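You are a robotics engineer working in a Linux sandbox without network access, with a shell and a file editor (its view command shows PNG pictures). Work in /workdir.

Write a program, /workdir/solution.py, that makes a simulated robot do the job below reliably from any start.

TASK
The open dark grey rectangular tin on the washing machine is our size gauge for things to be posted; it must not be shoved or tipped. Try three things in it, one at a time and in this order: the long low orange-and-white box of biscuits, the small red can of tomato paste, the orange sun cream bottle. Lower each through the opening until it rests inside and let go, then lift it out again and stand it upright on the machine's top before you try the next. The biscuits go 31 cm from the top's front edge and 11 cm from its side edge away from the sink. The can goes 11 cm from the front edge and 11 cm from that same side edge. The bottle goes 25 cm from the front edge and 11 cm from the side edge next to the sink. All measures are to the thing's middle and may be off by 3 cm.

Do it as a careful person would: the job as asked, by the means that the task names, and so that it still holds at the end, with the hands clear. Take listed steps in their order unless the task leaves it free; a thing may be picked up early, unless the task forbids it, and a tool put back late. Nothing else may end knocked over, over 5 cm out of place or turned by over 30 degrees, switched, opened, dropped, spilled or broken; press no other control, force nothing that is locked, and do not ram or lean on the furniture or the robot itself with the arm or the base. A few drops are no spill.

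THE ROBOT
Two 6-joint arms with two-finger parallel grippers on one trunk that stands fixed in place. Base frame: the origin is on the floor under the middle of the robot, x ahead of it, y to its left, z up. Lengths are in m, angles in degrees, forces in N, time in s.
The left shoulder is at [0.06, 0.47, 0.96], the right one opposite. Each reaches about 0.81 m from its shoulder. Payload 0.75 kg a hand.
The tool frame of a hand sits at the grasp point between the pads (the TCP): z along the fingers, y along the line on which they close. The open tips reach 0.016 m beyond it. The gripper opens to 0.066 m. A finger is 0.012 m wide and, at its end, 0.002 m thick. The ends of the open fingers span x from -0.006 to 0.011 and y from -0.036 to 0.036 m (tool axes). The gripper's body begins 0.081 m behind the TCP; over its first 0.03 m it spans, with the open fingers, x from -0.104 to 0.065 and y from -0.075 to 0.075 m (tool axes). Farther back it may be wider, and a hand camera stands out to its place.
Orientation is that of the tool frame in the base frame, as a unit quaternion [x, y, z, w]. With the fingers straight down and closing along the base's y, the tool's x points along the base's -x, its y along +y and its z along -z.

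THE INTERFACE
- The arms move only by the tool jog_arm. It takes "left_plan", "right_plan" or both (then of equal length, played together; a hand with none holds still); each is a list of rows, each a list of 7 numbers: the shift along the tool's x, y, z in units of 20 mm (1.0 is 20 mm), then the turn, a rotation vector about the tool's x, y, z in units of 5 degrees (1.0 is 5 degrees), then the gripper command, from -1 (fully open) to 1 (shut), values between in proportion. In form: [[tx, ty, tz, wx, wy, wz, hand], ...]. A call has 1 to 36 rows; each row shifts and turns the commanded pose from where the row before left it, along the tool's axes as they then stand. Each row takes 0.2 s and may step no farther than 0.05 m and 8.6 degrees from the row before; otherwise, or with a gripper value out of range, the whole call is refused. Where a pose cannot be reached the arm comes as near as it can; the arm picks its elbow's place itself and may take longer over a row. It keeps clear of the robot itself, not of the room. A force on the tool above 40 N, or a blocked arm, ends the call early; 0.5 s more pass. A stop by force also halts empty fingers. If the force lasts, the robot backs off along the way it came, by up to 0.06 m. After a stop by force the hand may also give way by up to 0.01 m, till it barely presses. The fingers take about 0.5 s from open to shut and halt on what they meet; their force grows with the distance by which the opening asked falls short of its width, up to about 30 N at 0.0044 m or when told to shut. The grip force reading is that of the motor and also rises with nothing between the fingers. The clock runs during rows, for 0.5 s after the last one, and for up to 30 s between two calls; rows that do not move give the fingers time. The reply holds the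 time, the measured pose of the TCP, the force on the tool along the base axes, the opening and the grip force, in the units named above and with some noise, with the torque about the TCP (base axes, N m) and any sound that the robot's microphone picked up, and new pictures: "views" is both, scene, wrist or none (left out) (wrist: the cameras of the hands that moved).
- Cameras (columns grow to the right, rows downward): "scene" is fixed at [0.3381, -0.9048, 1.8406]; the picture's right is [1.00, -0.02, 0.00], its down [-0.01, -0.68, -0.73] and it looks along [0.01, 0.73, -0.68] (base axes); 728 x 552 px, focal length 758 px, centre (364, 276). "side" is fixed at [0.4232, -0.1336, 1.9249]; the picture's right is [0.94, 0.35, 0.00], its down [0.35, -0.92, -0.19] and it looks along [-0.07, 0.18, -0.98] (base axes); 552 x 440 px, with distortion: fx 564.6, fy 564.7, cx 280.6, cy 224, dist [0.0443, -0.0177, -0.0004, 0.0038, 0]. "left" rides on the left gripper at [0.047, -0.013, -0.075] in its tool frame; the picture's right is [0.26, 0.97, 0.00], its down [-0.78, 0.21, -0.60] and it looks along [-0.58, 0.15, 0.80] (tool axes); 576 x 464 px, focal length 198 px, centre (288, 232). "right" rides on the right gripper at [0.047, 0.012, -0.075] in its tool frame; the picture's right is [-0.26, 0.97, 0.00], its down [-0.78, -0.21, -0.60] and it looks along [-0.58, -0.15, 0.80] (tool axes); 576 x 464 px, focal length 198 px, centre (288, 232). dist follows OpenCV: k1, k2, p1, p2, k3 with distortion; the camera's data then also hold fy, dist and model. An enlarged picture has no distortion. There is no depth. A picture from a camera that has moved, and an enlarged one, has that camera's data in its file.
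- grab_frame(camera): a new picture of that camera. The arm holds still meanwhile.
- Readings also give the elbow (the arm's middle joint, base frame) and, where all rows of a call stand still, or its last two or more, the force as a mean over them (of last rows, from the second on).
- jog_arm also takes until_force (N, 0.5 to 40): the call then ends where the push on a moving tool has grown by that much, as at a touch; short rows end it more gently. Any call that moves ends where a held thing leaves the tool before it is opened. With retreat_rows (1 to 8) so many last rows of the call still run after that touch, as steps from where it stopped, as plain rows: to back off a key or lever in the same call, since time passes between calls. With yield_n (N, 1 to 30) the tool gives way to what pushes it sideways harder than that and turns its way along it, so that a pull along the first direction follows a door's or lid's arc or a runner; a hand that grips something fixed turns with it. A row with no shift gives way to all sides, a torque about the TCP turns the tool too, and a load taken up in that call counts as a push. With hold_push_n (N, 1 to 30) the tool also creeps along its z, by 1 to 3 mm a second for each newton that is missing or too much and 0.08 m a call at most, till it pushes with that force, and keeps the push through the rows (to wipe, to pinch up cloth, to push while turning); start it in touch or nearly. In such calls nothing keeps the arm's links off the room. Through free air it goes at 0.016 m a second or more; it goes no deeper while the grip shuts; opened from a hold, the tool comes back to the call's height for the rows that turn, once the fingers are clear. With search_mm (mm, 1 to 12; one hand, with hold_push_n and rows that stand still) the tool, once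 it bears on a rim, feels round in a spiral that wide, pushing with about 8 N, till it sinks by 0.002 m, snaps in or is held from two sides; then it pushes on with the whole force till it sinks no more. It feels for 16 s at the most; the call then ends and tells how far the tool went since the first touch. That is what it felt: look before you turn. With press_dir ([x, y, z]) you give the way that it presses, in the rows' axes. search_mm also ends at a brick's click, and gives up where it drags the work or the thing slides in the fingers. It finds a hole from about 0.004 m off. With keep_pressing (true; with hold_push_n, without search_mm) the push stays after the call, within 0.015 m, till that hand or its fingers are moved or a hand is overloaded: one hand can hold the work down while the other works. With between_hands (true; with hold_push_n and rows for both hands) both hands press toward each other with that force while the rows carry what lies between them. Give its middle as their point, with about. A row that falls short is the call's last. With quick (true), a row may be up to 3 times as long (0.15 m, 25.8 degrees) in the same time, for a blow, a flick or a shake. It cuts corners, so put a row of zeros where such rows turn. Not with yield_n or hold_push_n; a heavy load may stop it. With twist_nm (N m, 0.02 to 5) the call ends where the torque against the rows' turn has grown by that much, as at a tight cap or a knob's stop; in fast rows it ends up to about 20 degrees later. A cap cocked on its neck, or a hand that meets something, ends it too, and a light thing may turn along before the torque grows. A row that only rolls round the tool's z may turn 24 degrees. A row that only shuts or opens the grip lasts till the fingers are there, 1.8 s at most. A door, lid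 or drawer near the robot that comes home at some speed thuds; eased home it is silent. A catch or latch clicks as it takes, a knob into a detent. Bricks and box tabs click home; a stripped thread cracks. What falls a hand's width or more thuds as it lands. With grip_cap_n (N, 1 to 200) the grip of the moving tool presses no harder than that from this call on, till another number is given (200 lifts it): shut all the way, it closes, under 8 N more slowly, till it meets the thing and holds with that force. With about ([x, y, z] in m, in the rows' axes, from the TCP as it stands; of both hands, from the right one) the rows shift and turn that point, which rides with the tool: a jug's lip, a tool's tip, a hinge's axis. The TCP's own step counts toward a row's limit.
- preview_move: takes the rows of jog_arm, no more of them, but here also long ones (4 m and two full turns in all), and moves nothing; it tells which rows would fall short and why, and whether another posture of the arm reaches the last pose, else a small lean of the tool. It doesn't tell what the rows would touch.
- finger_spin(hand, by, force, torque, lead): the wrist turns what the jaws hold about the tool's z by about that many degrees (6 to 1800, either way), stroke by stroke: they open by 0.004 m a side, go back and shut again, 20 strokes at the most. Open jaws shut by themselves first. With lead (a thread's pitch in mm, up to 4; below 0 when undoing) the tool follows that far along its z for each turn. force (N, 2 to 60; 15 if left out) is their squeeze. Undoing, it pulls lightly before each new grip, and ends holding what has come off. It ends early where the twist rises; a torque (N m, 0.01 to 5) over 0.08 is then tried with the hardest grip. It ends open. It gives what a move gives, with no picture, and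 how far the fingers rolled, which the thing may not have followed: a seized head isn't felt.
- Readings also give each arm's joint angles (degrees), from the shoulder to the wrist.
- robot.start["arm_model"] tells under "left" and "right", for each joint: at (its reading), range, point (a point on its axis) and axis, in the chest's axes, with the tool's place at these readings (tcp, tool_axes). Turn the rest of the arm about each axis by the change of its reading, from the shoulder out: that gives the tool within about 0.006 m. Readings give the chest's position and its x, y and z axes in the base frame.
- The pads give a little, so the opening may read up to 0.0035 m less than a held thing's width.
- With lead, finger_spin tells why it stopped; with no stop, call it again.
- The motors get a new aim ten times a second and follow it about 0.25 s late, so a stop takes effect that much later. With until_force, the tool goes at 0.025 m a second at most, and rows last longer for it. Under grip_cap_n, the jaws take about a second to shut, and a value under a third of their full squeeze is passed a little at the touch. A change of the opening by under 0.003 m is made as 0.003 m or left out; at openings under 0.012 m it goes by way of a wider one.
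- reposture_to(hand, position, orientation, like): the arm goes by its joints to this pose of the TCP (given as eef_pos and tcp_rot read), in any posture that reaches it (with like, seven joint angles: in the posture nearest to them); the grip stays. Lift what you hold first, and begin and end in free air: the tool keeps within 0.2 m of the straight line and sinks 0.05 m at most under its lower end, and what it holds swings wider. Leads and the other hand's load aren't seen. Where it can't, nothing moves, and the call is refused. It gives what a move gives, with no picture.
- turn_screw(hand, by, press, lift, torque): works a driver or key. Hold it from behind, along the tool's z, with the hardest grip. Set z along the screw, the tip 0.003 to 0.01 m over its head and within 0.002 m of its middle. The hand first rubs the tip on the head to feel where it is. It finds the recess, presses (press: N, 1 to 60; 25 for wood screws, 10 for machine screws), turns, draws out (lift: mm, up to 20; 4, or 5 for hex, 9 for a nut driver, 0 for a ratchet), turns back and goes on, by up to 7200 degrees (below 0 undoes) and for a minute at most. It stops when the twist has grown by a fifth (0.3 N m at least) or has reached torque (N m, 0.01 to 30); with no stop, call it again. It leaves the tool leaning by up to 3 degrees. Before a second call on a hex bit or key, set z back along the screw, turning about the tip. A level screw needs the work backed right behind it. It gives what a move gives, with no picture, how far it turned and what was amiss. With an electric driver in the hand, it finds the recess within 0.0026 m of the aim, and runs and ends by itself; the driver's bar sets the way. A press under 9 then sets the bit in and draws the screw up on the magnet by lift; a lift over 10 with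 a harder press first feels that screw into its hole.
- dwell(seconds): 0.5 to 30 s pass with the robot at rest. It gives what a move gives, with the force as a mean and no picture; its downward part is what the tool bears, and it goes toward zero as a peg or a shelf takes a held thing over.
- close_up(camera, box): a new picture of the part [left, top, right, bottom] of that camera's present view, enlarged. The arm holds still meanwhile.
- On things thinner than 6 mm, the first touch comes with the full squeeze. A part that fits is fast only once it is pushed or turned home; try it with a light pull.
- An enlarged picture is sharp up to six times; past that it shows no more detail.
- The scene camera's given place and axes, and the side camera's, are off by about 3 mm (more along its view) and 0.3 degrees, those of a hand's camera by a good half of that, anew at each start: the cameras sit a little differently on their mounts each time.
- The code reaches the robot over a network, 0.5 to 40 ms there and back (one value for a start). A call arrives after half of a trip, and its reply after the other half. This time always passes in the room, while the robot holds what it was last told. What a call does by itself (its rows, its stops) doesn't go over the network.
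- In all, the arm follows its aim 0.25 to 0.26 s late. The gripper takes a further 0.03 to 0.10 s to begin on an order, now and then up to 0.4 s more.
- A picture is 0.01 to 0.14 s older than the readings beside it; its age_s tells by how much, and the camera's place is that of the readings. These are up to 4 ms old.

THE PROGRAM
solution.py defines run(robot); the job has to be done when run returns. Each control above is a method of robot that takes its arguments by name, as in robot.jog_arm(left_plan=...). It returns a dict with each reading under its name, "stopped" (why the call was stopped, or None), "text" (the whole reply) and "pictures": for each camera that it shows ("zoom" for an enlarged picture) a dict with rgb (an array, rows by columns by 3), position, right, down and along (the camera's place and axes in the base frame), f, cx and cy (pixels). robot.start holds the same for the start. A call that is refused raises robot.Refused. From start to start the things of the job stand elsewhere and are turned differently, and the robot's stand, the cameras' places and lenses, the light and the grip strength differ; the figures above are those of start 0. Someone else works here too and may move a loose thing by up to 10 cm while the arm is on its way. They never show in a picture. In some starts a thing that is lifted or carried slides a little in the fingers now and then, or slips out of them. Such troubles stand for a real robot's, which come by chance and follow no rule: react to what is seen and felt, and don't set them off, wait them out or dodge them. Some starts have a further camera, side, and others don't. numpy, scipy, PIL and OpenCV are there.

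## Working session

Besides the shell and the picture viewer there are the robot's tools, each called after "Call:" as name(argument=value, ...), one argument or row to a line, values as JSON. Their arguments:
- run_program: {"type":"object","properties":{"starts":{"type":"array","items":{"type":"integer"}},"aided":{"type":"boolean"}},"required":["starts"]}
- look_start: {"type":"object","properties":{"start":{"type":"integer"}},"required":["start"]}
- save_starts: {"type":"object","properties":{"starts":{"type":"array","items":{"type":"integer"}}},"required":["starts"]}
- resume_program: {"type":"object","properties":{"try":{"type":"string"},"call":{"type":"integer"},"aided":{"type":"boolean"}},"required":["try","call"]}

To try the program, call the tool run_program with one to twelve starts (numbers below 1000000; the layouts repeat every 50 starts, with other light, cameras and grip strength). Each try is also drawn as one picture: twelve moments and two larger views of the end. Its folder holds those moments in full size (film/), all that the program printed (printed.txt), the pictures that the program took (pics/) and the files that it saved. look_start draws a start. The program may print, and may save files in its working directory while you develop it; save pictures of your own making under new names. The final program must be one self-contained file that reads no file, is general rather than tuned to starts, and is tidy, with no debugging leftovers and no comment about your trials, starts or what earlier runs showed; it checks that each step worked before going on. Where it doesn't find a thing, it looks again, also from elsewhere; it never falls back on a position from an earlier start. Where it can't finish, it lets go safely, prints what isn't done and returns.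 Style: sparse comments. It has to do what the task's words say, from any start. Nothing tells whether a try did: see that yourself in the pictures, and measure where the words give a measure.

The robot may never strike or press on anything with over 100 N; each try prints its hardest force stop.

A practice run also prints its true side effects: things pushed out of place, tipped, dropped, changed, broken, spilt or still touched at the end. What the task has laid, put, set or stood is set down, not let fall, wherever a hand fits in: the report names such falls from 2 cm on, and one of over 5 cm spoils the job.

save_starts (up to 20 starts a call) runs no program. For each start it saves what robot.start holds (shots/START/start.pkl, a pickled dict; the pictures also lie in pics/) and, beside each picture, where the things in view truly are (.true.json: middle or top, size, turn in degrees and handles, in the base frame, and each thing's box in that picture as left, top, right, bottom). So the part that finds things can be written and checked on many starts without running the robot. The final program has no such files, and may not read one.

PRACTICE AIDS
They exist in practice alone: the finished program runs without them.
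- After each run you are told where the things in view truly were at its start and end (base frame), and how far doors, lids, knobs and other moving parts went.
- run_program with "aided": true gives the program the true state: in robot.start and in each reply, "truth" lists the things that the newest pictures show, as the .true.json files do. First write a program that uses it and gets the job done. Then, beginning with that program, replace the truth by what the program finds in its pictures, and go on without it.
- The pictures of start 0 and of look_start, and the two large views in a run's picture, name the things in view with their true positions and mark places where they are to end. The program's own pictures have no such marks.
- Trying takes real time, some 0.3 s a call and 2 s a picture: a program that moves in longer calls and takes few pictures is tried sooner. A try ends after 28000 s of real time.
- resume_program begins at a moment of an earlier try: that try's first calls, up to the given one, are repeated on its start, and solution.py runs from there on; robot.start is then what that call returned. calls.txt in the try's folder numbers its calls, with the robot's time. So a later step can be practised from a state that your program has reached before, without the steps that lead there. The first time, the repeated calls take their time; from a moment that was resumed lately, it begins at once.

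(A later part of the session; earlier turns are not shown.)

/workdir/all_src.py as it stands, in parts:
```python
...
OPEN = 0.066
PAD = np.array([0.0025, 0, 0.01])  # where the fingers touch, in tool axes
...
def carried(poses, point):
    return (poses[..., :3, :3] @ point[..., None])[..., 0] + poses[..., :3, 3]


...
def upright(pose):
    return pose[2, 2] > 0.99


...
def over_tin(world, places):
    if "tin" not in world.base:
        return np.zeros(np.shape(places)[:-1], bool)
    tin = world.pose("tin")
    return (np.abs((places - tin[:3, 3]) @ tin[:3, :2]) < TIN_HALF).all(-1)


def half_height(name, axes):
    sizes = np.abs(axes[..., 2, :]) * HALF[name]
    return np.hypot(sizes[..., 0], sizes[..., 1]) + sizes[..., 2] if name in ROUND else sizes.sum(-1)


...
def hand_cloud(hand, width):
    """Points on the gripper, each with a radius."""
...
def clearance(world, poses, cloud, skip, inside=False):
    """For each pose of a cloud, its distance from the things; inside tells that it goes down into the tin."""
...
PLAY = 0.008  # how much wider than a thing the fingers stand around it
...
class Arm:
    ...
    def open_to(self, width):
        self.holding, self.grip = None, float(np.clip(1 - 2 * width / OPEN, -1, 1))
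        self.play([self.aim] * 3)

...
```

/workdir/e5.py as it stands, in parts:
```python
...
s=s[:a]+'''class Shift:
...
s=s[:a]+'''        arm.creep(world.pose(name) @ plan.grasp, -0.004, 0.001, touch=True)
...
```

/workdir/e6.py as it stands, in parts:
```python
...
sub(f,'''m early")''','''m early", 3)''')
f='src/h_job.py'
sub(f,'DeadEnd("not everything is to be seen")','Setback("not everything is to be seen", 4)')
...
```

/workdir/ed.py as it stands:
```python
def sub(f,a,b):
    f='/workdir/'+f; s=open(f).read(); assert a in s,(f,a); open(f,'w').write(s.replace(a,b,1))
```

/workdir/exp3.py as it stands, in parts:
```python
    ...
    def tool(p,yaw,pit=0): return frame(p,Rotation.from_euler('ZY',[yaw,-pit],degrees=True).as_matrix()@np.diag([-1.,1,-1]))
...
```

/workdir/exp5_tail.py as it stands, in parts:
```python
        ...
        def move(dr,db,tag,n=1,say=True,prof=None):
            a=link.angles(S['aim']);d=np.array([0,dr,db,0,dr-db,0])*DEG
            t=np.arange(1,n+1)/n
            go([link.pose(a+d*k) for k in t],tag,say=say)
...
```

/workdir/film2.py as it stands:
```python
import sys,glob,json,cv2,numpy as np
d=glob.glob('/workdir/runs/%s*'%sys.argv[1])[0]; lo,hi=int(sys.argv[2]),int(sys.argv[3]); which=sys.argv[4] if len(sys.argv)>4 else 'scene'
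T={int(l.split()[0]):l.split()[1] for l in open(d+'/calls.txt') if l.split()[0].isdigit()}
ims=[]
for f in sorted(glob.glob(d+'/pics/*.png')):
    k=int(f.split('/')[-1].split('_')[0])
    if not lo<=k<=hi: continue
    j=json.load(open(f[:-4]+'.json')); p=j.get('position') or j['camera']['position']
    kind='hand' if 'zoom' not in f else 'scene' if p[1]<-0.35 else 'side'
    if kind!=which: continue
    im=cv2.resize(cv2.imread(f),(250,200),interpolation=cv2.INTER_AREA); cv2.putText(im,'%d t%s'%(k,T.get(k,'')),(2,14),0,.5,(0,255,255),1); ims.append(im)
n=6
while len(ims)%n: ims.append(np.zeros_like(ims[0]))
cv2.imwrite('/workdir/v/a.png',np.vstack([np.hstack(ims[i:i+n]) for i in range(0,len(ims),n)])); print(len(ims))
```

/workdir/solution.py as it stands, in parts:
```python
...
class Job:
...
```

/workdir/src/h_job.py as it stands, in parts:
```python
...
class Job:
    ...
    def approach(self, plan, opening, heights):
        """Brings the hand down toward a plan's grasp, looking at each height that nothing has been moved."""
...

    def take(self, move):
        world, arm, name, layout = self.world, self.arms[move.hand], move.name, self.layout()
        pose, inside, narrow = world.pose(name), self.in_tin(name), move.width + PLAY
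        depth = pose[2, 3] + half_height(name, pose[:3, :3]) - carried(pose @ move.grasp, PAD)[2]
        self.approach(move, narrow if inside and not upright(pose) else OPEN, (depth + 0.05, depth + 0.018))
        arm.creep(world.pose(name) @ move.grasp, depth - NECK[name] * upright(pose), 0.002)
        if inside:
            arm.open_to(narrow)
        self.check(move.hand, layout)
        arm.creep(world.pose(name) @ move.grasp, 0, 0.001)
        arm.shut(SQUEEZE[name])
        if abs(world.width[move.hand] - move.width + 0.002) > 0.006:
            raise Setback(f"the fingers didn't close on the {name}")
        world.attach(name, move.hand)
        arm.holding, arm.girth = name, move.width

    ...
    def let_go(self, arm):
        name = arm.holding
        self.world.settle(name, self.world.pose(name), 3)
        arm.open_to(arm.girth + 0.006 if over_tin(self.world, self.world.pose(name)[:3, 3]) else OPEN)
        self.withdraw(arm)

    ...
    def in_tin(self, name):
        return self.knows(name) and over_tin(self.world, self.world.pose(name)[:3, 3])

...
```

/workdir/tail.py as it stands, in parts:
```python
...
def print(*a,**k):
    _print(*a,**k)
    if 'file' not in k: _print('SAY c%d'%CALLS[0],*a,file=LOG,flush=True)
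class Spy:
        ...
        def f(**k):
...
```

View /workdir/v/a.png

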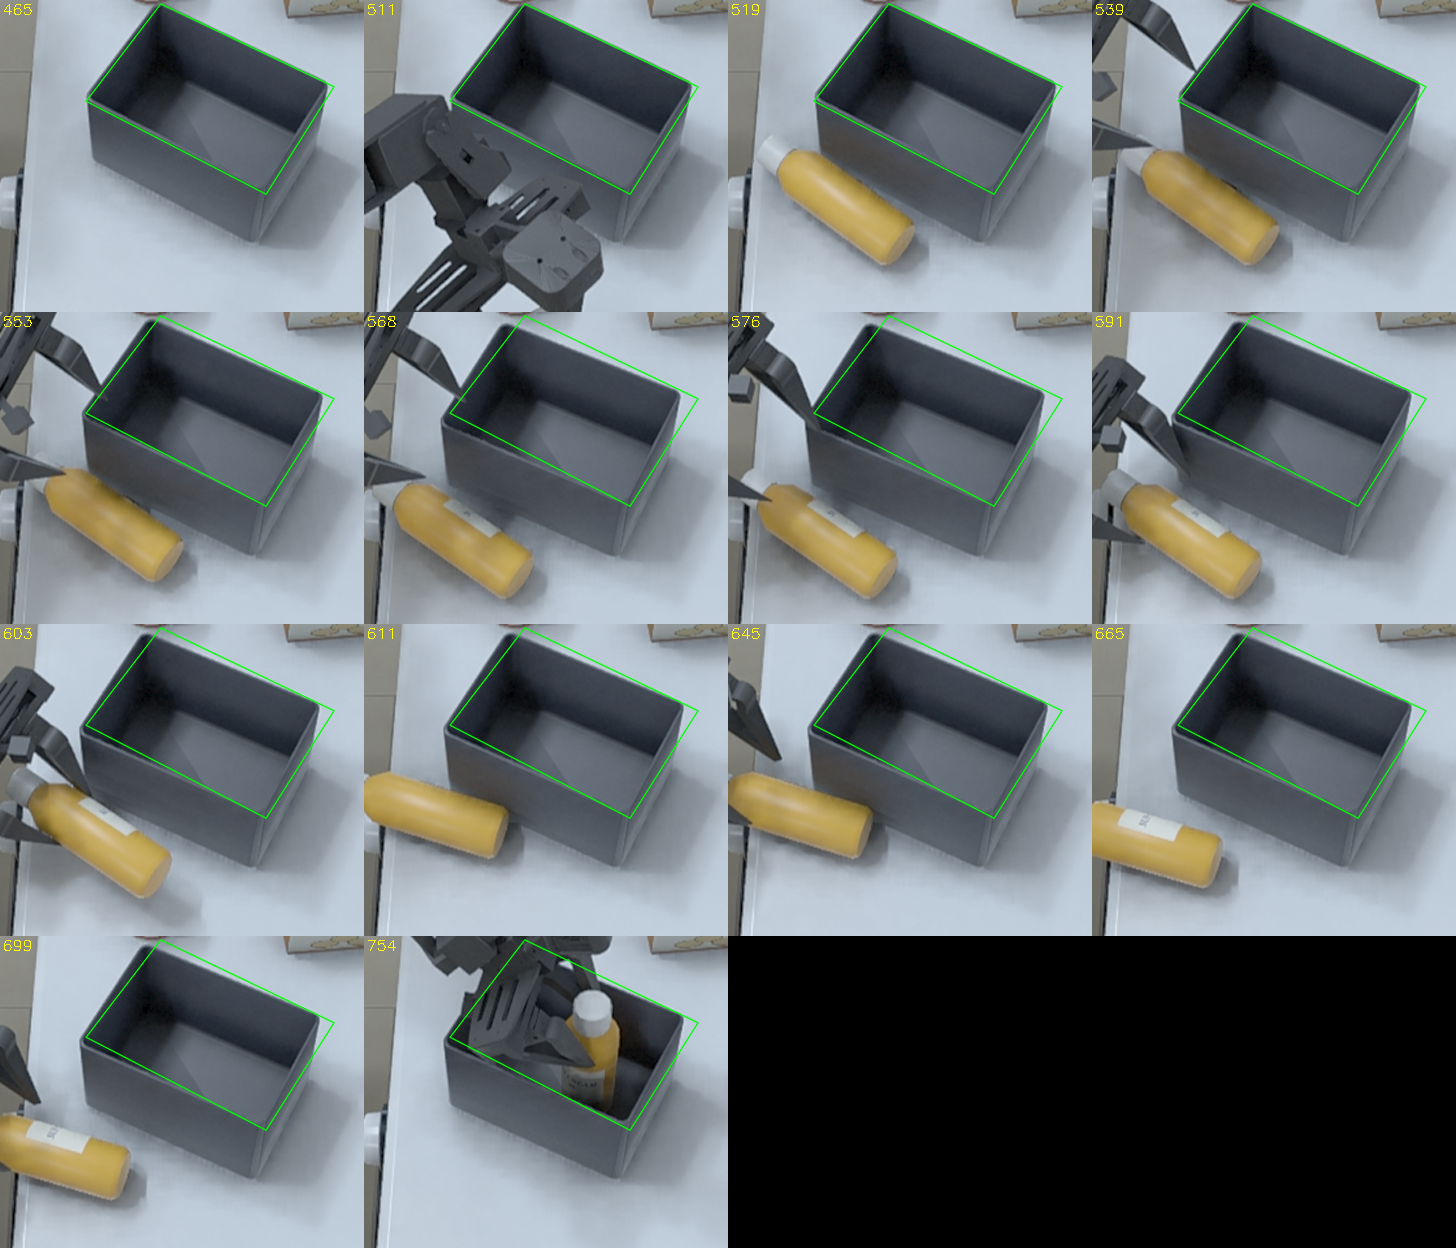

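```bash
cd /workdir && grep -c 'slipped out' runs/02[6-9]*/log.txt | grep -v ':0' | tr '\n' ' '; echo; grep -h -B6 'slipped out' runs/029_start69/log.txt | cut -c1-220 | head -40; python3 film2.py 030_start55 440 720 hand
```

```text
runs/027_start33/log.txt:2 runs/028_start69/log.txt:1 runs/028_start72/log.txt:2 runs/028_start75/log.txt:2 runs/029_start69/log.txt:1 
  crept to 26.4 (25.0) in 2, off [-0.1  0.5  0.  -0.3  0.4  0.1]
LOOK 87 c726 t670.5 cpu 4.0 right [ 0.3  1.  -0.3  0.4  0.2 -0.2] 11/0.56  G[al 1 lev 25 roll 1.3 pitch 31.1] | top 22/0.99 | tin 24/0.92 e(-5 1 0 -0.3d) | bis 23/0.96 e(-3 2 0 -0.5d) | can 11/0.90 e(-4 3 0) | bot* 14/0.
     clear -2.4 true tin [0.552, -0.016, 0.87] -170.0
ADAPT bottle tin 4.3>1.7 [-9.8  1.7]
   !! call 727 stopped in row 6 (right hand): the held thing left the tool; the commanded pose is now the measured one []
    c727 t677.2 r n57 tcp [ 351.8 -177.5 1054. ] lag [0. 0. 0. 0. 0. 0.] str 0.413 w 0.0 gf 24 F 3 q -7.9 105.2 tau -0.2 -0.5 P -2
SAY c727 Starting afresh with the bottle: the bottle slipped out of the fingers.
30
```

View /workdir/v/a.png

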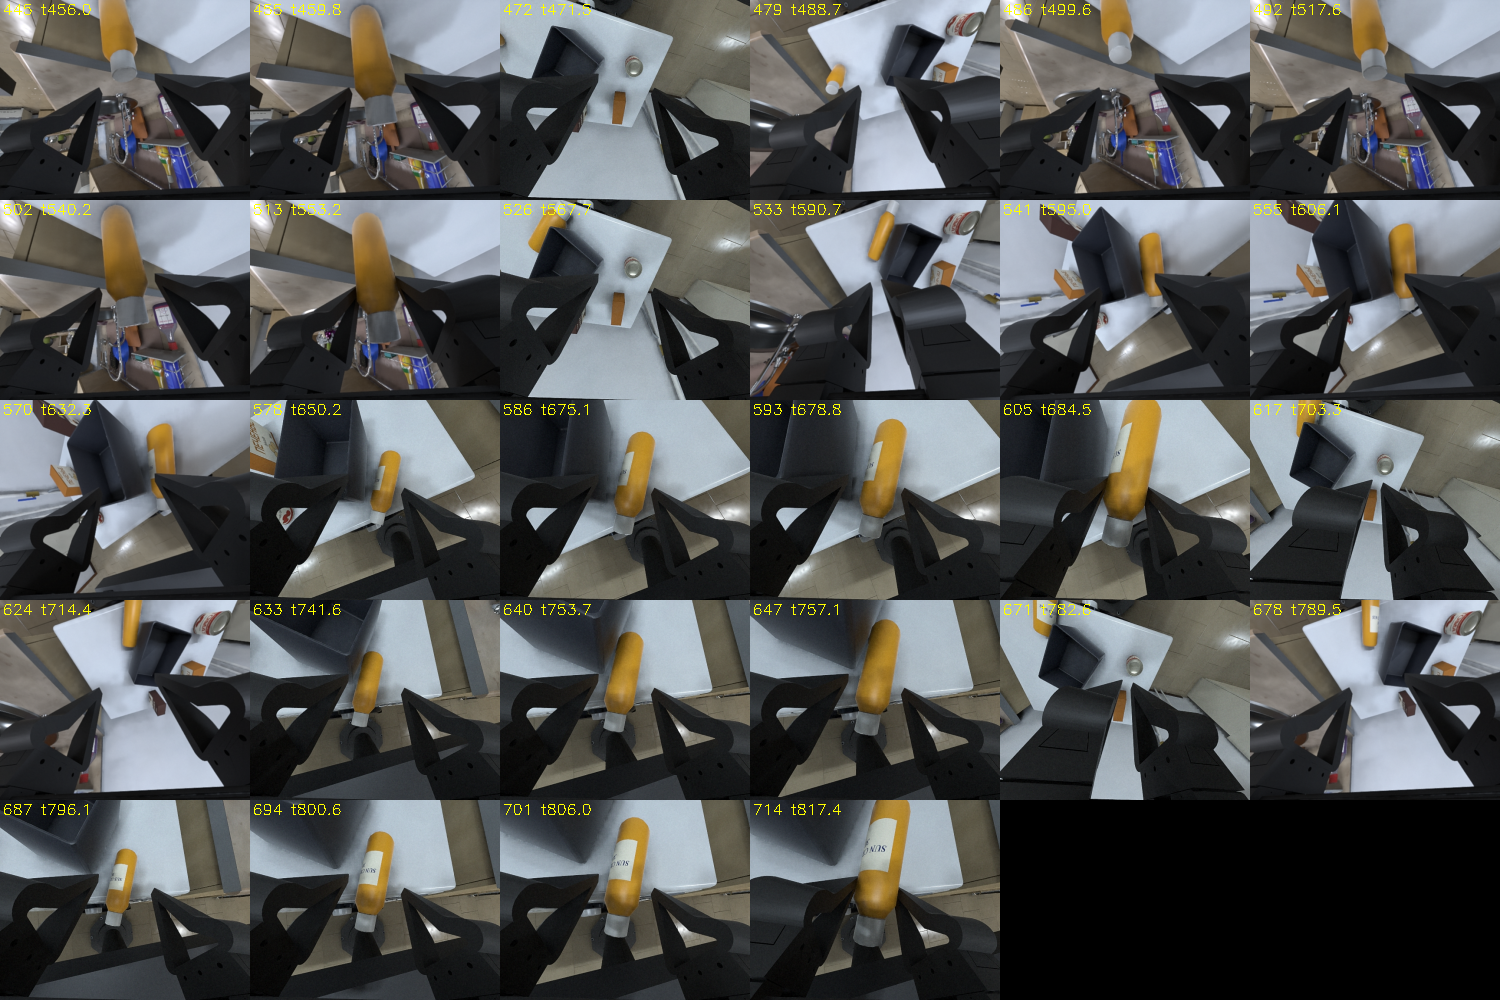

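```bash
cd /workdir && python3 - <<'EOF'
from ed import sub
sub('src/h_job.py','''    def take(self, move):
        world, arm, name, layout = self.world, self.arms[move.hand], move.name, self.layout()
        pose, inside, narrow = world.pose(name), self.in_tin(name), move.width + PLAY
        depth = pose[2, 3] + half_height(name, pose[:3, :3]) - carried(pose @ move.grasp, PAD)[2]
        self.approach(move, narrow if inside and not upright(pose) else OPEN, (depth + 0.05, depth + 0.018))
''','''    def roomy(self, hand, tool, name):
        """Whether the fingers can stand wide open around a thing."""
        return clearance(self.world, tool[None], hand_cloud(hand, OPEN), name)[0] > 0.012

    def take(self, move):
        world, arm, name, layout = self.world, self.arms[move.hand], move.name, self.layout()
        pose, inside, narrow = world.pose(name), self.in_tin(name), move.width + PLAY
        depth = pose[2, 3] + half_height(name, pose[:3, :3]) - carried(pose @ move.grasp, PAD)[2]
        wide = upright(pose) if inside else self.roomy(move.hand, pose @ move.grasp, name)
        self.approach(move, OPEN if wide else narrow, (depth + 0.05, depth + 0.018))
''')
sub('src/h_job.py','''        arm.open_to(arm.girth + 0.006 if over_tin(self.world, self.world.pose(name)[:3, 3]) else OPEN)
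''','''        arm.open_to(OPEN if not self.in_tin(name) and self.roomy(arm.hand, arm.pose(), name) else arm.girth + 0.006)
''')
EOF
./mk.sh
```

```text
ok
```

Call:
run_program(
  starts=[55],
  aided=true,
)

```text
start 55: the program ran to its end; ended at 572 s after 593 calls; force stops 3, the hardest at 40 N; side effects: none; picture: runs/031_start55/film.png
truly, at the start (base frame, m): box of biscuits middle [0.47, 0.26, 0.857], turned -90.0 degrees; dark box top [0.473, 0.061, 0.824], turned -31.0 degrees; washer top top [0.554, 0.074, 0.82], turned 180.0 degrees; tin middle [0.53, -0.131, 0.855], turned -146.0 degrees; sun cream bottle middle [0.449, -0.183, 0.895], turned 94.0 degrees; biscuit tin middle [0.473, 0.061, 0.87], turned -31.0 degrees; washing machine soap drawer middle [0.373, 0.252, 0.714], slid to 0.0 (shut 0.0, open 0.15); washing machine programme dial middle [0.298, 0.059, 0.724], turned to 0.0 degrees (shut 0.0, open 315.0); washing machine no-spin key middle [0.308, -0.094, 0.695], slid to -0.0 (shut 0.0, open 0.003); washing machine cold wash key middle [0.308, -0.058, 0.695], slid to -0.0 (shut 0.0, open 0.003); washing machine start key middle [0.308, -0.13, 0.695], slid to -0.0 (shut 0.0, open 0.003); washing machine power key middle [0.308, -0.166, 0.695], slid to -0.0 (shut 0.0, open 0.003)
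truly, at the end (base frame, m): box of biscuits middle [0.622, 0.246, 0.857], turned 3.0 degrees; dark box top [0.473, 0.061, 0.824], turned -31.0 degrees; washer top top [0.554, 0.074, 0.82], turned 180.0 degrees; tin middle [0.424, 0.251, 0.855], turned 129.0 degrees; sun cream bottle middle [0.555, -0.11, 0.895], turned -171.0 degrees
truly, parts that move: washing machine soap drawer slides from 0 (shut) to 150 (open) mm: 0 at the start, 0 to 0 on the way, 0 at the end; washing machine programme dial turns from 0 (shut) to 315 (open) degrees: 0 at the start, 0 to 0 on the way, 0 at the end; washing machine no-spin key slides from 0 (shut) to 3 (open) mm: -0 at the start, -0 to -0 on the way, -0 at the end; washing machine cold wash key slides from 0 (shut) to 3 (open) mm: -0 at the start, -0 to -0 on the way, -0 at the end; washing machine start key slides from 0 (shut) to 3 (open) mm: -0 at the start, -0 to -0 on the way, -0 at the end; washing machine power key slides from 0 (shut) to 3 (open) mm: -0 at the start, -0 to -0 on the way, -0 at the end; drinking water tap lever turns from 0 (shut) to 80 (open) degrees: 0 at the start, 0 to 0 on the way, 0 at the end; washer water valve turns from 0 (shut) to 90 (open) degrees: 90 at the start, 90 to 90 on the way, 90 at the end
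Starting afresh with the can: things stand otherwise than planned for.
All three were tried in the tin and stand at their places.
```

```bash
cd /workdir && python3 - <<'EOF'
import glob
d='runs/030_start55'
z=sorted(int(f.split('/')[-1][:3]) for f in glob.glob(d+'/pics/*zoom.png'))
C=[l.split() for l in open(d+'/calls.txt')]
c=[l for l in C if l[-1]=='close_up']
print(len(z),len(c))
for k in (453,465,511,519,539,553,603,611,645,665): print(k,c[z.index(k)])
i=int(c[z.index(511)][0]); print(C[i-1:i+10])
i=int(c[z.index(453)][0]); print(C[i-1:i+14])
i=int(c[z.index(645)][0]); print(C[i-1:i+22])
EOF
cat > x6_tail.py <<'EOF'

_init=Job.__init__
def init(s,r):
    _init(s,r); s.tried={'biscuits','can'}; s.world.dropped.add('bottle')
Job.__init__=init
EOF
cat src/*.py tail.py x6_tail.py > solution.py
```

```text
196 196
453 ['417', '400.9', 's', 'close_up']
465 ['429', '415.6', 's', 'close_up']
511 ['472', '471.5', 's', 'close_up']
519 ['480', '488.7', 's', 'close_up']
539 ['498', '538.4', 's', 'close_up']
553 ['512', '553.1', 's', 'close_up']
603 ['560', '609.5', 's', 'close_up']
611 ['567', '622.0', 's', 'close_up']
645 ['600', '682.1', 's', 'close_up']
665 ['619', '704.3', 's', 'close_up']
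[['472', '471.5', 's', 'close_up'], ['473', '471.5', 's', 'close_up'], ['474', '471.6', 's', 'grab_frame'], ['475', '477.5', 's', 'jog_arm'], ['476', '479.2', 's', 'jog_arm'], ['477', '486.9', 's', 'jog_arm'], ['478', '487.7', 's', 'jog_arm'], ['479', '488.7', 's', 'dwell'], ['480', '488.7', 's', 'close_up'], ['481', '488.7', 's', 'close_up'], ['482', '498.5', 's', 'jog_arm']]
[['417', '400.9', 's', 'close_up'], ['418', '400.9', 's', 'close_up'], ['419', '400.9', 's', 'grab_frame'], ['420', '401.8', 's', 'jog_arm'], ['421', '402.5', 's', 'jog_arm'], ['422', '403.2', 's', 'jog_arm'], ['423', '405.4', 's', 'jog_arm'], ['424', '406.1', 's', 'jog_arm'], ['425', '407.3', 's', 'jog_arm'], ['426', '408.6', 's', 'jog_arm'], ['427', '414.6', 's', 'jog_arm'], ['428', '415.6', 's', 'dwell'], ['429', '415.6', 's', 'close_up'], ['430', '415.6', 's', 'close_up'], ['431', '425.1', 's', 'jog_arm']]
[['600', '682.1', 's', 'close_up'], ['601', '682.1', 's', 'close_up'], ['602', '682.2', 's', 'grab_frame'], ['603', '683.0', 's', 'jog_arm'], ['604', '683.8', 's', 'jog_arm'], ['605', '684.5', 's', 'jog_arm'], ['606', '685.2', 's', 'jog_arm'], ['607', '685.9', 's', 'jog_arm'], ['608', '688.0', 's', 'jog_arm'], ['609', '688.9', 's', 'jog_arm'], ['610', '689.6', 's', 'jog_arm'], ['611', '691.2', 's', 'jog_arm'], ['612', '692.5', 's', 'jog_arm'], ['613', '693.3', 's', 'jog_arm'], ['614', '694.2', 's', 'jog_arm'], ['615', '695.1', 's', 'jog_arm'], ['616', '695.8', 's', 'jog_arm'], ['617', '703.3', 's', 'jog_arm'], ['618', '704.3', 's', 'dwell'], ['619', '704.3', 's', 'close_up'], ['620', '704.3', 's', 'close_up'], ['621', '713.4', 's', 'jog_arm'], ['622', '714.4', 's', 'dwell']]
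```

Call:
resume_program(
  try="030_start55",
  call=479,
  aided=true,
)

```text
start 55: the program ran to its end; ended at 954 s after 419 calls; force stops 1, the hardest at 40 N; side effects: none; picture: runs/032_start55/film.png
truly, at the start (base frame, m): box of biscuits middle [0.47, 0.26, 0.857], turned -90.0 degrees; dark box top [0.473, 0.061, 0.824], turned -31.0 degrees; washer top top [0.554, 0.074, 0.82], turned 180.0 degrees; tin middle [0.53, -0.131, 0.855], turned -146.0 degrees; sun cream bottle middle [0.449, -0.183, 0.895], turned 94.0 degrees; biscuit tin middle [0.473, 0.061, 0.87], turned -31.0 degrees; washing machine soap drawer middle [0.373, 0.252, 0.714], slid to 0.0 (shut 0.0, open 0.15); washing machine programme dial middle [0.298, 0.059, 0.724], turned to 0.0 degrees (shut 0.0, open 315.0); washing machine no-spin key middle [0.308, -0.094, 0.695], slid to -0.0 (shut 0.0, open 0.003); washing machine cold wash key middle [0.308, -0.058, 0.695], slid to -0.0 (shut 0.0, open 0.003); washing machine start key middle [0.308, -0.13, 0.695], slid to -0.0 (shut 0.0, open 0.003); washing machine power key middle [0.308, -0.166, 0.695], slid to -0.0 (shut 0.0, open 0.003)
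truly, at the end (base frame, m): box of biscuits middle [0.623, 0.243, 0.857], turned 6.0 degrees; dark box top [0.476, 0.064, 0.824], turned -33.0 degrees; washer top top [0.554, 0.074, 0.82], turned 180.0 degrees; tin middle [0.424, 0.254, 0.855], turned -17.0 degrees; sun cream bottle middle [0.562, -0.107, 0.895], turned 13.0 degrees
truly, parts that move: washing machine soap drawer slides from 0 (shut) to 150 (open) mm: 0 at the start, 0 to 0 on the way, 0 at the end; washing machine programme dial turns from 0 (shut) to 315 (open) degrees: 0 at the start, 0 to 0 on the way, 0 at the end; washing machine no-spin key slides from 0 (shut) to 3 (open) mm: -0 at the start, -0 to -0 on the way, -0 at the end; washing machine cold wash key slides from 0 (shut) to 3 (open) mm: -0 at the start, -0 to -0 on the way, -0 at the end; washing machine start key slides from 0 (shut) to 3 (open) mm: -0 at the start, -0 to -0 on the way, -0 at the end; washing machine power key slides from 0 (shut) to 3 (open) mm: -0 at the start, -0 to -0 on the way, -0 at the end; drinking water tap lever turns from 0 (shut) to 80 (open) degrees: 0 at the start, 0 to 0 on the way, 0 at the end; washer water valve turns from 0 (shut) to 90 (open) degrees: 90 at the start, 90 to 90 on the way, 90 at the end
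Starting afresh with the bottle: the right hand met something 0.002 m early.
Starting afresh with the bottle: the bottle slipped out of the fingers.
All three were tried in the tin and stand at their places.
```

```bash
cd /workdir && grep -n -E 'PLAN|FALLEN|SAY|ADAPT' runs/032_start55/log.txt | cut -c1-200; a=$(grep -n PLAN runs/032_start55/log.txt | head -1 | cut -d: -f1); sed -n "$a,+105p" runs/032_start55/log.txt | sed -E 's/\| (top|bis|can|coc)[^|]*//g' | cut -c1-230
```

```text
9:FALLEN bottle in tin frame [ 45.3  95.  -27. ] axis [ 99.  -13.9   0. ] true tilt 90 cpu 5
10:PLAN c15 t531 bottle halfway right cost 29.6 roll -0 pitch 62 depth 58
40:SAY c46 Starting afresh with the bottle: the right hand met something 0.002 m early.
48:FALLEN bottle in tin frame [ 44.8  92.2 -27. ] axis [ 98.3 -18.4   0. ] true tilt 90 cpu 9
49:PLAN c51 t569 bottle laid right cost 21.8 roll 0 pitch 75 depth 62
84:ADAPT bottle laid 21.8>8.2 [ -98.5 -145. ]
116:FALLEN bottle in tin frame [-60.  123.9 -27. ] axis [83.  55.8  0.1] true tilt 90 cpu 5
117:PLAN c118 t622 bottle tin left cost 12.9 roll 3 pitch 48 depth 59
149:ADAPT bottle tin 12.9>6.5 [-37.6 -10.4]
152:SAY c151 Starting afresh with the bottle: the bottle slipped out of the fingers.
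164:FALLEN bottle in tin frame [-53.4 198.9 -26.8] axis [93.1 36.5  0.1] true tilt 90 cpu 5
165:PLAN c169 t711 bottle halfway right cost 6.6 roll -0 pitch 47 depth 59
198:ADAPT bottle halfway 6.6>1.2 [-186.2 -137.6]
231:PLAN c236 t777 bottle tin left cost 3.4 roll -0 pitch 21 depth 51
272:ADAPT bottle tin 3.4>1.2 [0.6 0.3]
322:PLAN c328 t857 bottle goal right cost 4.1 roll -0 pitch 35 depth 53
370:ADAPT bottle goal 4.1>1.0 [-0.1 -0.1]
407:SAY c416 All three were tried in the tin and stand at their places.
PLAN c15 t531 bottle halfway right cost 29.6 roll -0 pitch 62 depth 58
    c16 t538.7 r n3 tcp [ 392.5  -88.9 1107.6] lag [-2.2 -0.8  3.   0.5  0.2  0.2] str 0.599 w 53.9 gf 0 F 25 q 35.3 28.7 tau -2.6 -1.6 P 3
    c18 t548.5 r n37 tcp [359.6   6.7 945.8] lag [ -1.5  -0.8 -15.6  -1.3   1.   -0.1] str 0.518 w 53.9 gf 0 F 24 q 33.0 73.7 tau 3.7 2.3 P -14
LOOK 3 c22 t549.6 cpu 0.2 right [-4.5 -0.2 -1.9 -0.2  0.2  0.3] 31/0.93  | tin 28/0.94 e(-3 -8 -0 0.2d) | bot 18/0.93 e(-4 -7 0) 
     clear -3.6 true tin [0.473, 0.061, 0.87] -31.0
  creep from 94.5 to 41.0
    c23 t550.6 r n1 tcp [357.5   6.7 941.8] lag [-3.   0.2 -2.2 -0.5  0.4  0.1] str 0.516 w 53.9 gf 0 F 13 q 32.9 74.6 tau 0.8 2.0 P -4
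    c24 t551.5 r n1 tcp [360.4   8.1 928. ] lag [-2.6  0.8  9.   0.6  0.2  0.3] str 0.510 w 53.9 gf 0 F 7 q 33.6 76.4 tau -2.5 2.1 P 7
    c25 t552.4 r n1 tcp [361.2   7.4 908. ] lag [-2.   0.4  8.3  0.4  0.1  0.3] str 0.507 w 53.9 gf 0 F 6 q 35.3 77.7 tau -2.0 1.8 P 5
    c26 t553.1 r n1 tcp [361.2   7.5 897.9] lag [-1.4  0.3  8.4  0.6  0.1  0.2] str 0.506 w 53.9 gf 0 F 6 q 36.1 78.3 tau -2.2 1.9 P 5
    c27 t553.8 r n1 tcp [361.1   7.  892.1] lag [-1.  -0.4  8.4  0.7  0.   0.2] str 0.505 w 53.9 gf 0 F 7 q 36.5 78.8 tau -2.4 2.2 P 6
  crept to 42.7 (41.0) in 5, off [ 0.5 -0.8 -0.   0.3 -0.1 -0. ]
LOOK 4 c31 t554.8 cpu 0.2 right [-0.3  0.  -0.5 -0.1  0.1  0. ] 21/0.92  | tin 23/0.94 e(-3 -8 -0 0.3d) | bot 18/0.95 e(-4 -8 0) 
     clear -57.2 true tin [0.473, 0.061, 0.87] -31.0
  creep from 40.8 to 23.0
    c32 t555.8 r n1 tcp [361.2   8.1 882.9] lag [-0.3  0.   8.5  0.8 -0.1  0. ] str 0.505 w 53.9 gf 0 F 7 q 37.4 78.9 tau -3.3 2.1 P 9
    c33 t556.5 r n1 tcp [360.6   8.3 876.9] lag [-0.1  0.8  8.1  0.8 -0.1 -0.2] str 0.503 w 53.9 gf 0 F 8 q 38.0 79.2 tau -3.2 2.5 P 9
    c34 t557.3 r n1 tcp [359.8   7.3 873.5] lag [-0.6  0.5  7.6  0.5 -0.3 -0.1] str 0.502 w 53.9 gf 0 F 8 q 38.2 79.5 tau -2.7 2.4 P 7
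  crept to 24.0 (23.0) in 3, off [-0.4 -0.  -0.  -0.3 -0.2 -0.2]
LOOK 5 c38 t558.3 cpu 0.2 right [-0.7 -0.3 -0.1 -0.1 -0.   0.1] 14/0.89  | tin 21/0.94 e(-3 -8 -0 0.1d) | bot 18/0.89 e(-5 -8 0) 
     clear -68.1 true tin [0.473, 0.061, 0.87] -31.0
  creep from 23.0 to 0.0
    c39 t559.4 r n1 tcp [359.3   8.1 864.5] lag [-3.8 -0.9  2.9 -0.2  0.1  0.7] str 0.507 w 53.9 gf 0 F 20 q 39.6 78.5 tau -2.3 -2.5 P 2
    c40 t560.1 r n1 tcp [361.9   8.1 856.7] lag [-4.3 -2.2  2.4 -0.2  0.4  0.4] str 0.510 w 53.9 gf 0 F 19 q 40.9 77.7 tau -2.8 -2.0 P 4
    c41 t560.8 r n1 tcp [363.4  10.  853.2] lag [-3.9 -1.7  2.6 -0.   0.4  0.1] str 0.511 w 53.9 gf 0 F 20 q 41.7 77.0 tau -2.5 -2.3 P 2
    c42 t561.5 r n1 tcp [363.9   9.9 851.6] lag [-3.2 -1.6  3.2 -0.2  0.6  0.2] str 0.511 w 53.9 gf 0 F 18 q 42.0 76.9 tau -2.7 -1.8 P 3
    c43 t562.2 r n1 tcp [364.7  10.4 851. ] lag [-1.9 -1.2  4.6 -0.1  0.3  0.2] str 0.511 w 53.9 gf 0 F 17 q 42.1 76.9 tau -2.4 -1.9 P 2
    c44 t563.0 r n1 tcp [365.1  10.8 851.1] lag [-0.3 -0.4  8.3  0.  -0.1  0. ] str 0.510 w 53.9 gf 0 F 7 q 42.2 76.9 tau -3.0 0.8 P 7
    c45 t563.9 r n1 tcp [364.8  11.1 850.9] lag [ 1.   0.7 11.7  0.2 -0.8  0.4] str 0.509 w 53.6 gf 0 F 12 q 42.2 77.1 tau -4.9 3.8 P 16
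    c46 t564.6 r n1 tcp [362.3   9.1 850.6] lag [-1.6 -1.2 -8.6 -0.7  0.3  0.4] str 0.510 w 53.4 gf 0 F 13 q 42.0 77.1 tau 3.0 0.7 P -13
SAY c46 Starting afresh with the bottle: the right hand met something 0.002 m early.
  creep from 0.0 to 95.9
    c47 t565.5 r n1 tcp [360.6   6.  867.1] lag [ -3.7  -5.2 -19.7  -2.1   1.1  -0. ] str 0.513 w 53.9 gf 0 F 9 q 40.4 76.2 tau 4.2 -2.5 P -20
    c48 t566.6 r n1 tcp [361.6  10.1 890.4] lag [ -4.2  -3.7 -21.4  -2.2   1.3   0.2] str 0.518 w 53.9 gf 0 F 8 q 38.8 74.4 tau 4.0 -2.5 P -20
    c49 t567.4 r n1 tcp [362.6  11.2 916.7] lag [ -3.8  -1.8 -20.   -2.1   1.3   0.3] str 0.522 w 53.9 gf 0 F 8 q 36.7 72.9 tau 3.8 -2.4 P -19
    c50 t568.3 r n1 tcp [362.9   9.8 941.4] lag [ -3.3  -1.5 -20.3  -2.2   1.1   0.5] str 0.526 w 53.9 gf 0 F 10 q 34.9 71.3 tau 4.7 -3.0 P -23
    c51 t569.0 r n1 tcp [363.3   9.6 949.8] lag [ -2.5  -1.2 -20.   -2.4   1.2   0.4] str 0.528 w 53.9 gf 0 F 8 q 34.5 70.4 tau 4.0 -2.6 P -20
  crept to 99.2 (95.9) in 5, off [ 0.9  0.5 -0.  -0.3  0.   0. ]
FALLEN bottle in tin frame [ 44.8  92.2 -27. ] axis [ 98.3 -18.4   0. ] true tilt 90 cpu 9
PLAN c51 t569 bottle laid right cost 21.8 roll 0 pitch 75 depth 62
    c52 t578.7 r n3 tcp [363.5  10.6 954.5] lag [ -2.2  -0.2 -15.3  -1.9   0.9   0.4] str 0.528 w 53.9 gf 0 F 8 q 34.2 70.0 tau 3.9 -1.2 P -18
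    c53 t580.4 r n6 tcp [362.4   1.3 949.1] lag [ -2.4  -0.1 -13.2  -1.7   0.9   0.2] str 0.496 w 53.9 gf 0 F 22 q 27.0 81.1 tau 3.9 2.1 P -15
LOOK 6 c57 t581.4 cpu 0.2 right [ 1.1 -0.5  0.3 -0.  -0.2  0.1] 29/0.91  | tin 28/0.88 e(-3 -9 -0 0.7d) | bot 19/0.91 e(-5 -8 0) 
     clear 0.5 true tin [0.476, 0.064, 0.87] -33.0
  creep from 92.9 to 34.9
    c58 t582.4 r n1 tcp [362.9  -0.1 942.2] lag [-3.6 -0.2 -1.  -0.7  0.7  0.3] str 0.491 w 53.9 gf 0 F 13 q 26.9 82.9 tau 0.3 2.4 P -2
    c59 t583.3 r n1 tcp [365.4   2.3 927. ] lag [-2.6  1.   8.8  0.4  0.1  0.1] str 0.485 w 53.9 gf 0 F 7 q 28.0 84.7 tau -2.2 2.1 P 6
    c60 t584.1 r n1 tcp [364.9   1.9 908.2] lag [-2.5  1.2  8.4  0.8 -0.   0.2] str 0.481 w 53.9 gf 0 F 5 q 29.4 86.2 tau -2.2 1.5 P 5
    c61 t584.8 r n1 tcp [365.6   1.  897.5] lag [-1.7  0.6  7.6  0.6 -0.   0. ] str 0.480 w 53.9 gf 0 F 4 q 30.5 86.5 tau -2.1 1.0 P 4
    c62 t585.5 r n1 tcp [365.3   1.7 893.8] lag [-1.4  0.9  9.   0.8 -0.  -0. ] str 0.480 w 53.9 gf 0 F 7 q 30.9 86.6 tau -2.4 2.2 P 7
  crept to 37.3 (34.9) in 5, off [ 0.4  0.2 -0.   0.3 -0.  -0.1]
LOOK 7 c66 t586.5 cpu 0.2 right [-0.1 -0.1 -0.4 -0.   0.1  0. ] 17/0.89  | tin 23/0.88 e(-3 -8 -0 0.5d) | bot 17/0.93 e(-5 -8 0) 
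     clear -56.6 true tin [0.476, 0.064, 0.87] -33.0
  creep from 36.4 to 16.9
    c67 t587.7 r n1 tcp [365.2   1.5 882.3] lag [-1.4  0.8  7.8  0.5 -0.2 -0.3] str 0.479 w 53.9 gf 0 F 7 q 32.1 86.8 tau -2.0 2.0 P 5
    c68 t588.4 r n1 tcp [364.3   1.6 878. ] lag [-2.1  0.9  8.4  0.4  0.1 -0.1] str 0.478 w 53.9 gf 0 F 7 q 32.4 87.1 tau -2.3 2.0 P 6
    c69 t589.1 r n1 tcp [364.1   1.8 874.9] lag [-2.8  1.2  8.3  0.3  0.2  0.2] str 0.477 w 53.9 gf 0 F 6 q 32.7 87.2 tau -2.6 1.7 P 7
  crept to 18.4 (16.9) in 3, off [-0.8  0.3  0.  -0.2  0.3  0.3]
LOOK 8 c73 t590.1 cpu 0.2 right [-0.1  0.1  0.1  0.   0.  -0. ] 12/0.92  | tin 21/0.91 e(-3 -9 -0 0.4d) | bot 16/0.88 e(-4 -9 0) 
     clear -68.6 true tin [0.476, 0.064, 0.87] -33.0
  creep from 18.0 to 0.0
    c74 t591.1 r n1 tcp [366.4   2.8 866.9] lag [-1.9  1.7  8.9  0.5  0.2  0.1] str 0.477 w 53.9 gf 0 F 6 q 33.7 87.4 tau -2.4 2.0 P 6
    c75 t591.8 r n1 tcp [366.6   2.2 861.6] lag [-1.2  1.6  8.7  0.6  0.2  0.4] str 0.476 w 53.9 gf 0 F 4 q 34.2 87.7 tau -2.1 1.2 P 4
    c76 t592.5 r n1 tcp [366.6   1.7 857.7] lag [-0.6  1.   7.6  0.5 -0.   0.2] str 0.476 w 53.9 gf 0 F 6 q 34.7 87.7 tau -2.3 0.4 P 4
    c77 t593.2 r n1 tcp [366.3   1.4 856.1] lag [-0.3  0.3  8.   0.4  0.   0.1] str 0.476 w 53.9 gf 0 F 6 q 34.8 87.7 tau -2.8 1.2 P 7
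  crept to -0.4 (0.0) in 4, off [ 0.5 -0.9 -0.  -0.1 -0.  -0.1]
    c78 t595.4 r n7 tcp [366.5   1.6 856. ] lag [-0.1  0.5  7.9  0.5 -0.2  0.1] str 0.476 w 43.6 gf 29 F 4 q 34.9 87.7 tau -1.9 0.7 P 3
  creep from 0.0 to 25.0
    c79 t596.3 r n1 tcp [365.3   0.6 856.2] lag [ -4.   -6.4 -20.1  -2.1   1.3   0. ] str 0.480 w 43.6 gf 28 F 10 q 34.8 87.4 tau 4.9 -2.6 P -23
    c80 t597.0 r n1 tcp [365.3   1.6 876.8] lag [ -5.   -6.4 -24.5  -2.1   1.4   0.4] str 0.484 w 43.6 gf 28 F 11 q 32.7 86.8 tau 5.1 -3.2 P -24
    c81 t597.7 r n1 tcp [365.7   2.4 883.1] lag [ -5.6  -5.5 -25.5  -2.2   1.5   0.6] str 0.485 w 43.6 gf 29 F 11 q 32.3 86.1 tau 5.3 -3.1 P -25
  crept to 26.9 (25.0) in 3, off [-0.8  0.8  0.1 -0.3  0.3  0.3]
LOOK 9 c85 t598.7 cpu 0.3 right [ 0.1 -0.1  0.1 -0.1  0.   0.1] 11/0.88  G[al 8 lev 12 roll 0.1 pitch 75.4] | tin 20/0.91 e(-3 -9 -0 0.4d) | bot* 15/0.90 e(-4 -7 0 tilt 90/90) 
     clear -58.6 true tin [0.476, 0.064, 0.87] -33.0
ADAPT bottle laid 21.8>8.2 [ -98.5 -145. ]
    c86 t603.5 r n18 tcp [ 434.   -83.  1001.7] lag [-3.4 -0.7 -0.2  0.1  0.6  0.2] str 0.565 w 43.6 gf 29 F 29 q 32.7 54.8 tau -1.5 -3.3 P -2
LOOK 10 c90 t604.5 cpu 0.3 right [ 1.4  0.   1.3 -0.5  0.2 -0.2] 23/0.89  G[al 8 lev 11 roll -0.1 pitch 75.4] | tin 19/0.97 e(-4 -9 -0 0.3d) | bot* 13/0.89 e(-4 -8 1 tilt 89/89) 
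     clear -1.5 true tin [0.476, 0.064, 0.87] -33.0
  creep from 141.5 to 25.0
    c91 t605.9 r n1 tcp [438.2 -80.6 981.7] lag [-2.3  1.   4.4  0.3  0.6  0.3] str 0.555 w 43.6 gf 29 F 6 q 33.2 58.0 tau -1.6 1.6 P 3
    c92 t606.8 r n1 tcp [437.6 -82.5 955.8] lag [-2.5  0.5  3.8  0.3  0.7  0.5] str 0.544 w 43.6 gf 29 F 7 q 33.3 62.9 tau -1.1 1.6 P 2
    c93 t607.7 r n1 tcp [438.7 -82.4 932.6] lag [-1.3  0.5  5.8  0.3  0.5  0.2] str 0.536 w 43.6 gf 29 F 7 q 34.0 66.2 tau -2.2 1.9 P 5
    c94 t608.4 r n1 tcp [436.9 -81.4 909.3] lag [-2.2  1.3  6.4  0.5  0.5  0. ] str 0.529 w 43.6 gf 29 F 6 q 34.9 69.2 tau -1.7 1.6 P 4
    c95 t609.1 r n1 tcp [436.9 -81.6 895.1] lag [-2.7  1.6  5.4  0.6  0.6  0.1] str 0.526 w 43.6 gf 29 F 6 q 35.8 70.6 tau -1.8 1.7 P 4
    c96 t609.9 r n1 tcp [437.1 -81.5 888.7] lag [-3.   2.3  5.8  0.7  0.5  0.1] str 0.525 w 43.6 gf 29 F 6 q 36.2 71.1 tau -1.5 1.6 P 3
  crept to 28.7 (25.0) in 6, off [-0.4  0.8 -0.1  0.2 -0.1 -0. ]
LOOK 11 c100 t610.9 cpu 0.3 right [ 0.  -0.5  0.5 -0.1 -0.2  0.1] 11/0.81  G[al 9 lev 11 roll 0.0 pitch 75.4] | tin 16/0.90 e(-4 -9 -0 0.3d) | bot* 12/0.90 e(-4 -8 1 tilt 90/90) 
     clear -47.7 true tin [0.476, 0.064, 0.87] -33.0
  creep from 28.0 to -3.0
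    c101 t612.0 r n1 tcp [438.1 -82.9 875.8] lag [-3.1  2.   6.8  0.4  0.4  0.4] str 0.521 w 43.6 gf 28 F 7 q 36.9 72.5 tau -1.6 1.8 P 3
    c102 t612.7 r n1 tcp [438.1 -81.9 866.9] lag [-3.2  3.   6.4  0.2  0.3  0.2] str 0.519 w 43.6 gf 29 F 6 q 37.6 73.1 tau -1.4 1.5 P 2
    c103 t613.4 r n1 tcp [438.8 -83.  862.2] lag [-2.7  2.7  6.1  0.3  0.2  0.2] str 0.517 w 43.6 gf 29 F 6 q 37.7 73.7 tau -1.7 1.8 P 4
    c104 t614.1 r n1 tcp [439.2 -82.6 861.5] lag [-1.9  3.   7.8  0.3  0.2  0.2] str 0.516 w 43.6 gf 29 F 10 q 37.8 73.8 tau -3.9 3.0 P 12
    c105 t614.9 r n1 tcp [440.  -81.8 861.2] lag [-0.3  4.  12.3  0.5 -0.4  0.4] str 0.515 w 43.7 gf 29 F 18 q 37.7 74.1 tau -5.3 5.2 P 19
    c106 t615.6 r n1 tcp [440.  -81.9 861.4] lag [-1.4  3.8  5.3  0.7 -0.   0.4] str 0.517 w 43.6 gf 29 F 10 q 37.7 74.1 tau -1.9 -0.7 P 2
  crept to 1.0 (-3.0) in 6, off [ 1.8  1.1 -0.6  0.2 -0.4  0.2]
LOOK 12 c110 t616.6 cpu 0.3 right [-0.3 -0.7 -0.4 -0.2 -0.1  0. ] 10/0.87  G[al 9 lev 11 roll -0.1 pitch 75.1] | tin 17/0.92 e(-4 -8 -0 0.5d) | bot* 12/0.92 e(-5 -9 0 tilt 90/90) 
     clear -75.8 true tin [0.476, 0.064, 0.87] -33.0
    c111 t618.8 r n3 tcp [439.7 -82.7 861. ] lag [-1.4  3.7  5.4  0.7  0.1  0.5] str 0.517 w 65.6 gf 0 F 7 q 37.7 74.0 tau -0.0 -1.2 P -5
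  creep from 0.0 to 34.0
    c112 t619.5 r n1 tcp [438.1 -85.2 863.7] lag [ -5.4  -1.5 -12.1  -1.1   1.5   0.3] str 0.520 w 65.6 gf 0 F 10 q 37.7 73.3 tau 2.1 -2.6 P -13
    c113 t620.4 r n1 tcp [439.2 -83.4 881.9] lag [ -5.7  -1.7 -18.9  -1.6   2.    0.2] str 0.526 w 65.6 gf 0 F 9 q 36.8 71.1 tau 4.3 -2.6 P -21
    c114 t621.1 r n1 tcp [440.2 -82.4 897. ] lag [ -5.2  -1.4 -20.   -1.5   2.    0.1] str 0.529 w 65.6 gf 0 F 9 q 35.8 70.1 tau 4.3 -2.8 P -21
  crept to 35.9 (34.0) in 3, off [ 0.5  0.3  0.  -0.4  0.4 -0.2]
LOOK 13 c118 t622.1 cpu 0.2 right [ 0.3  0.8 -0.4  0.1  0.  -0. ] 14/0.88  | tin 17/0.87 e(-4 -9 -0 0.2d) | bot 16/0.93 e(-4 -9 0) 
     clear -38.9 true tin [0.476, 0.064, 0.87] -33.0
```

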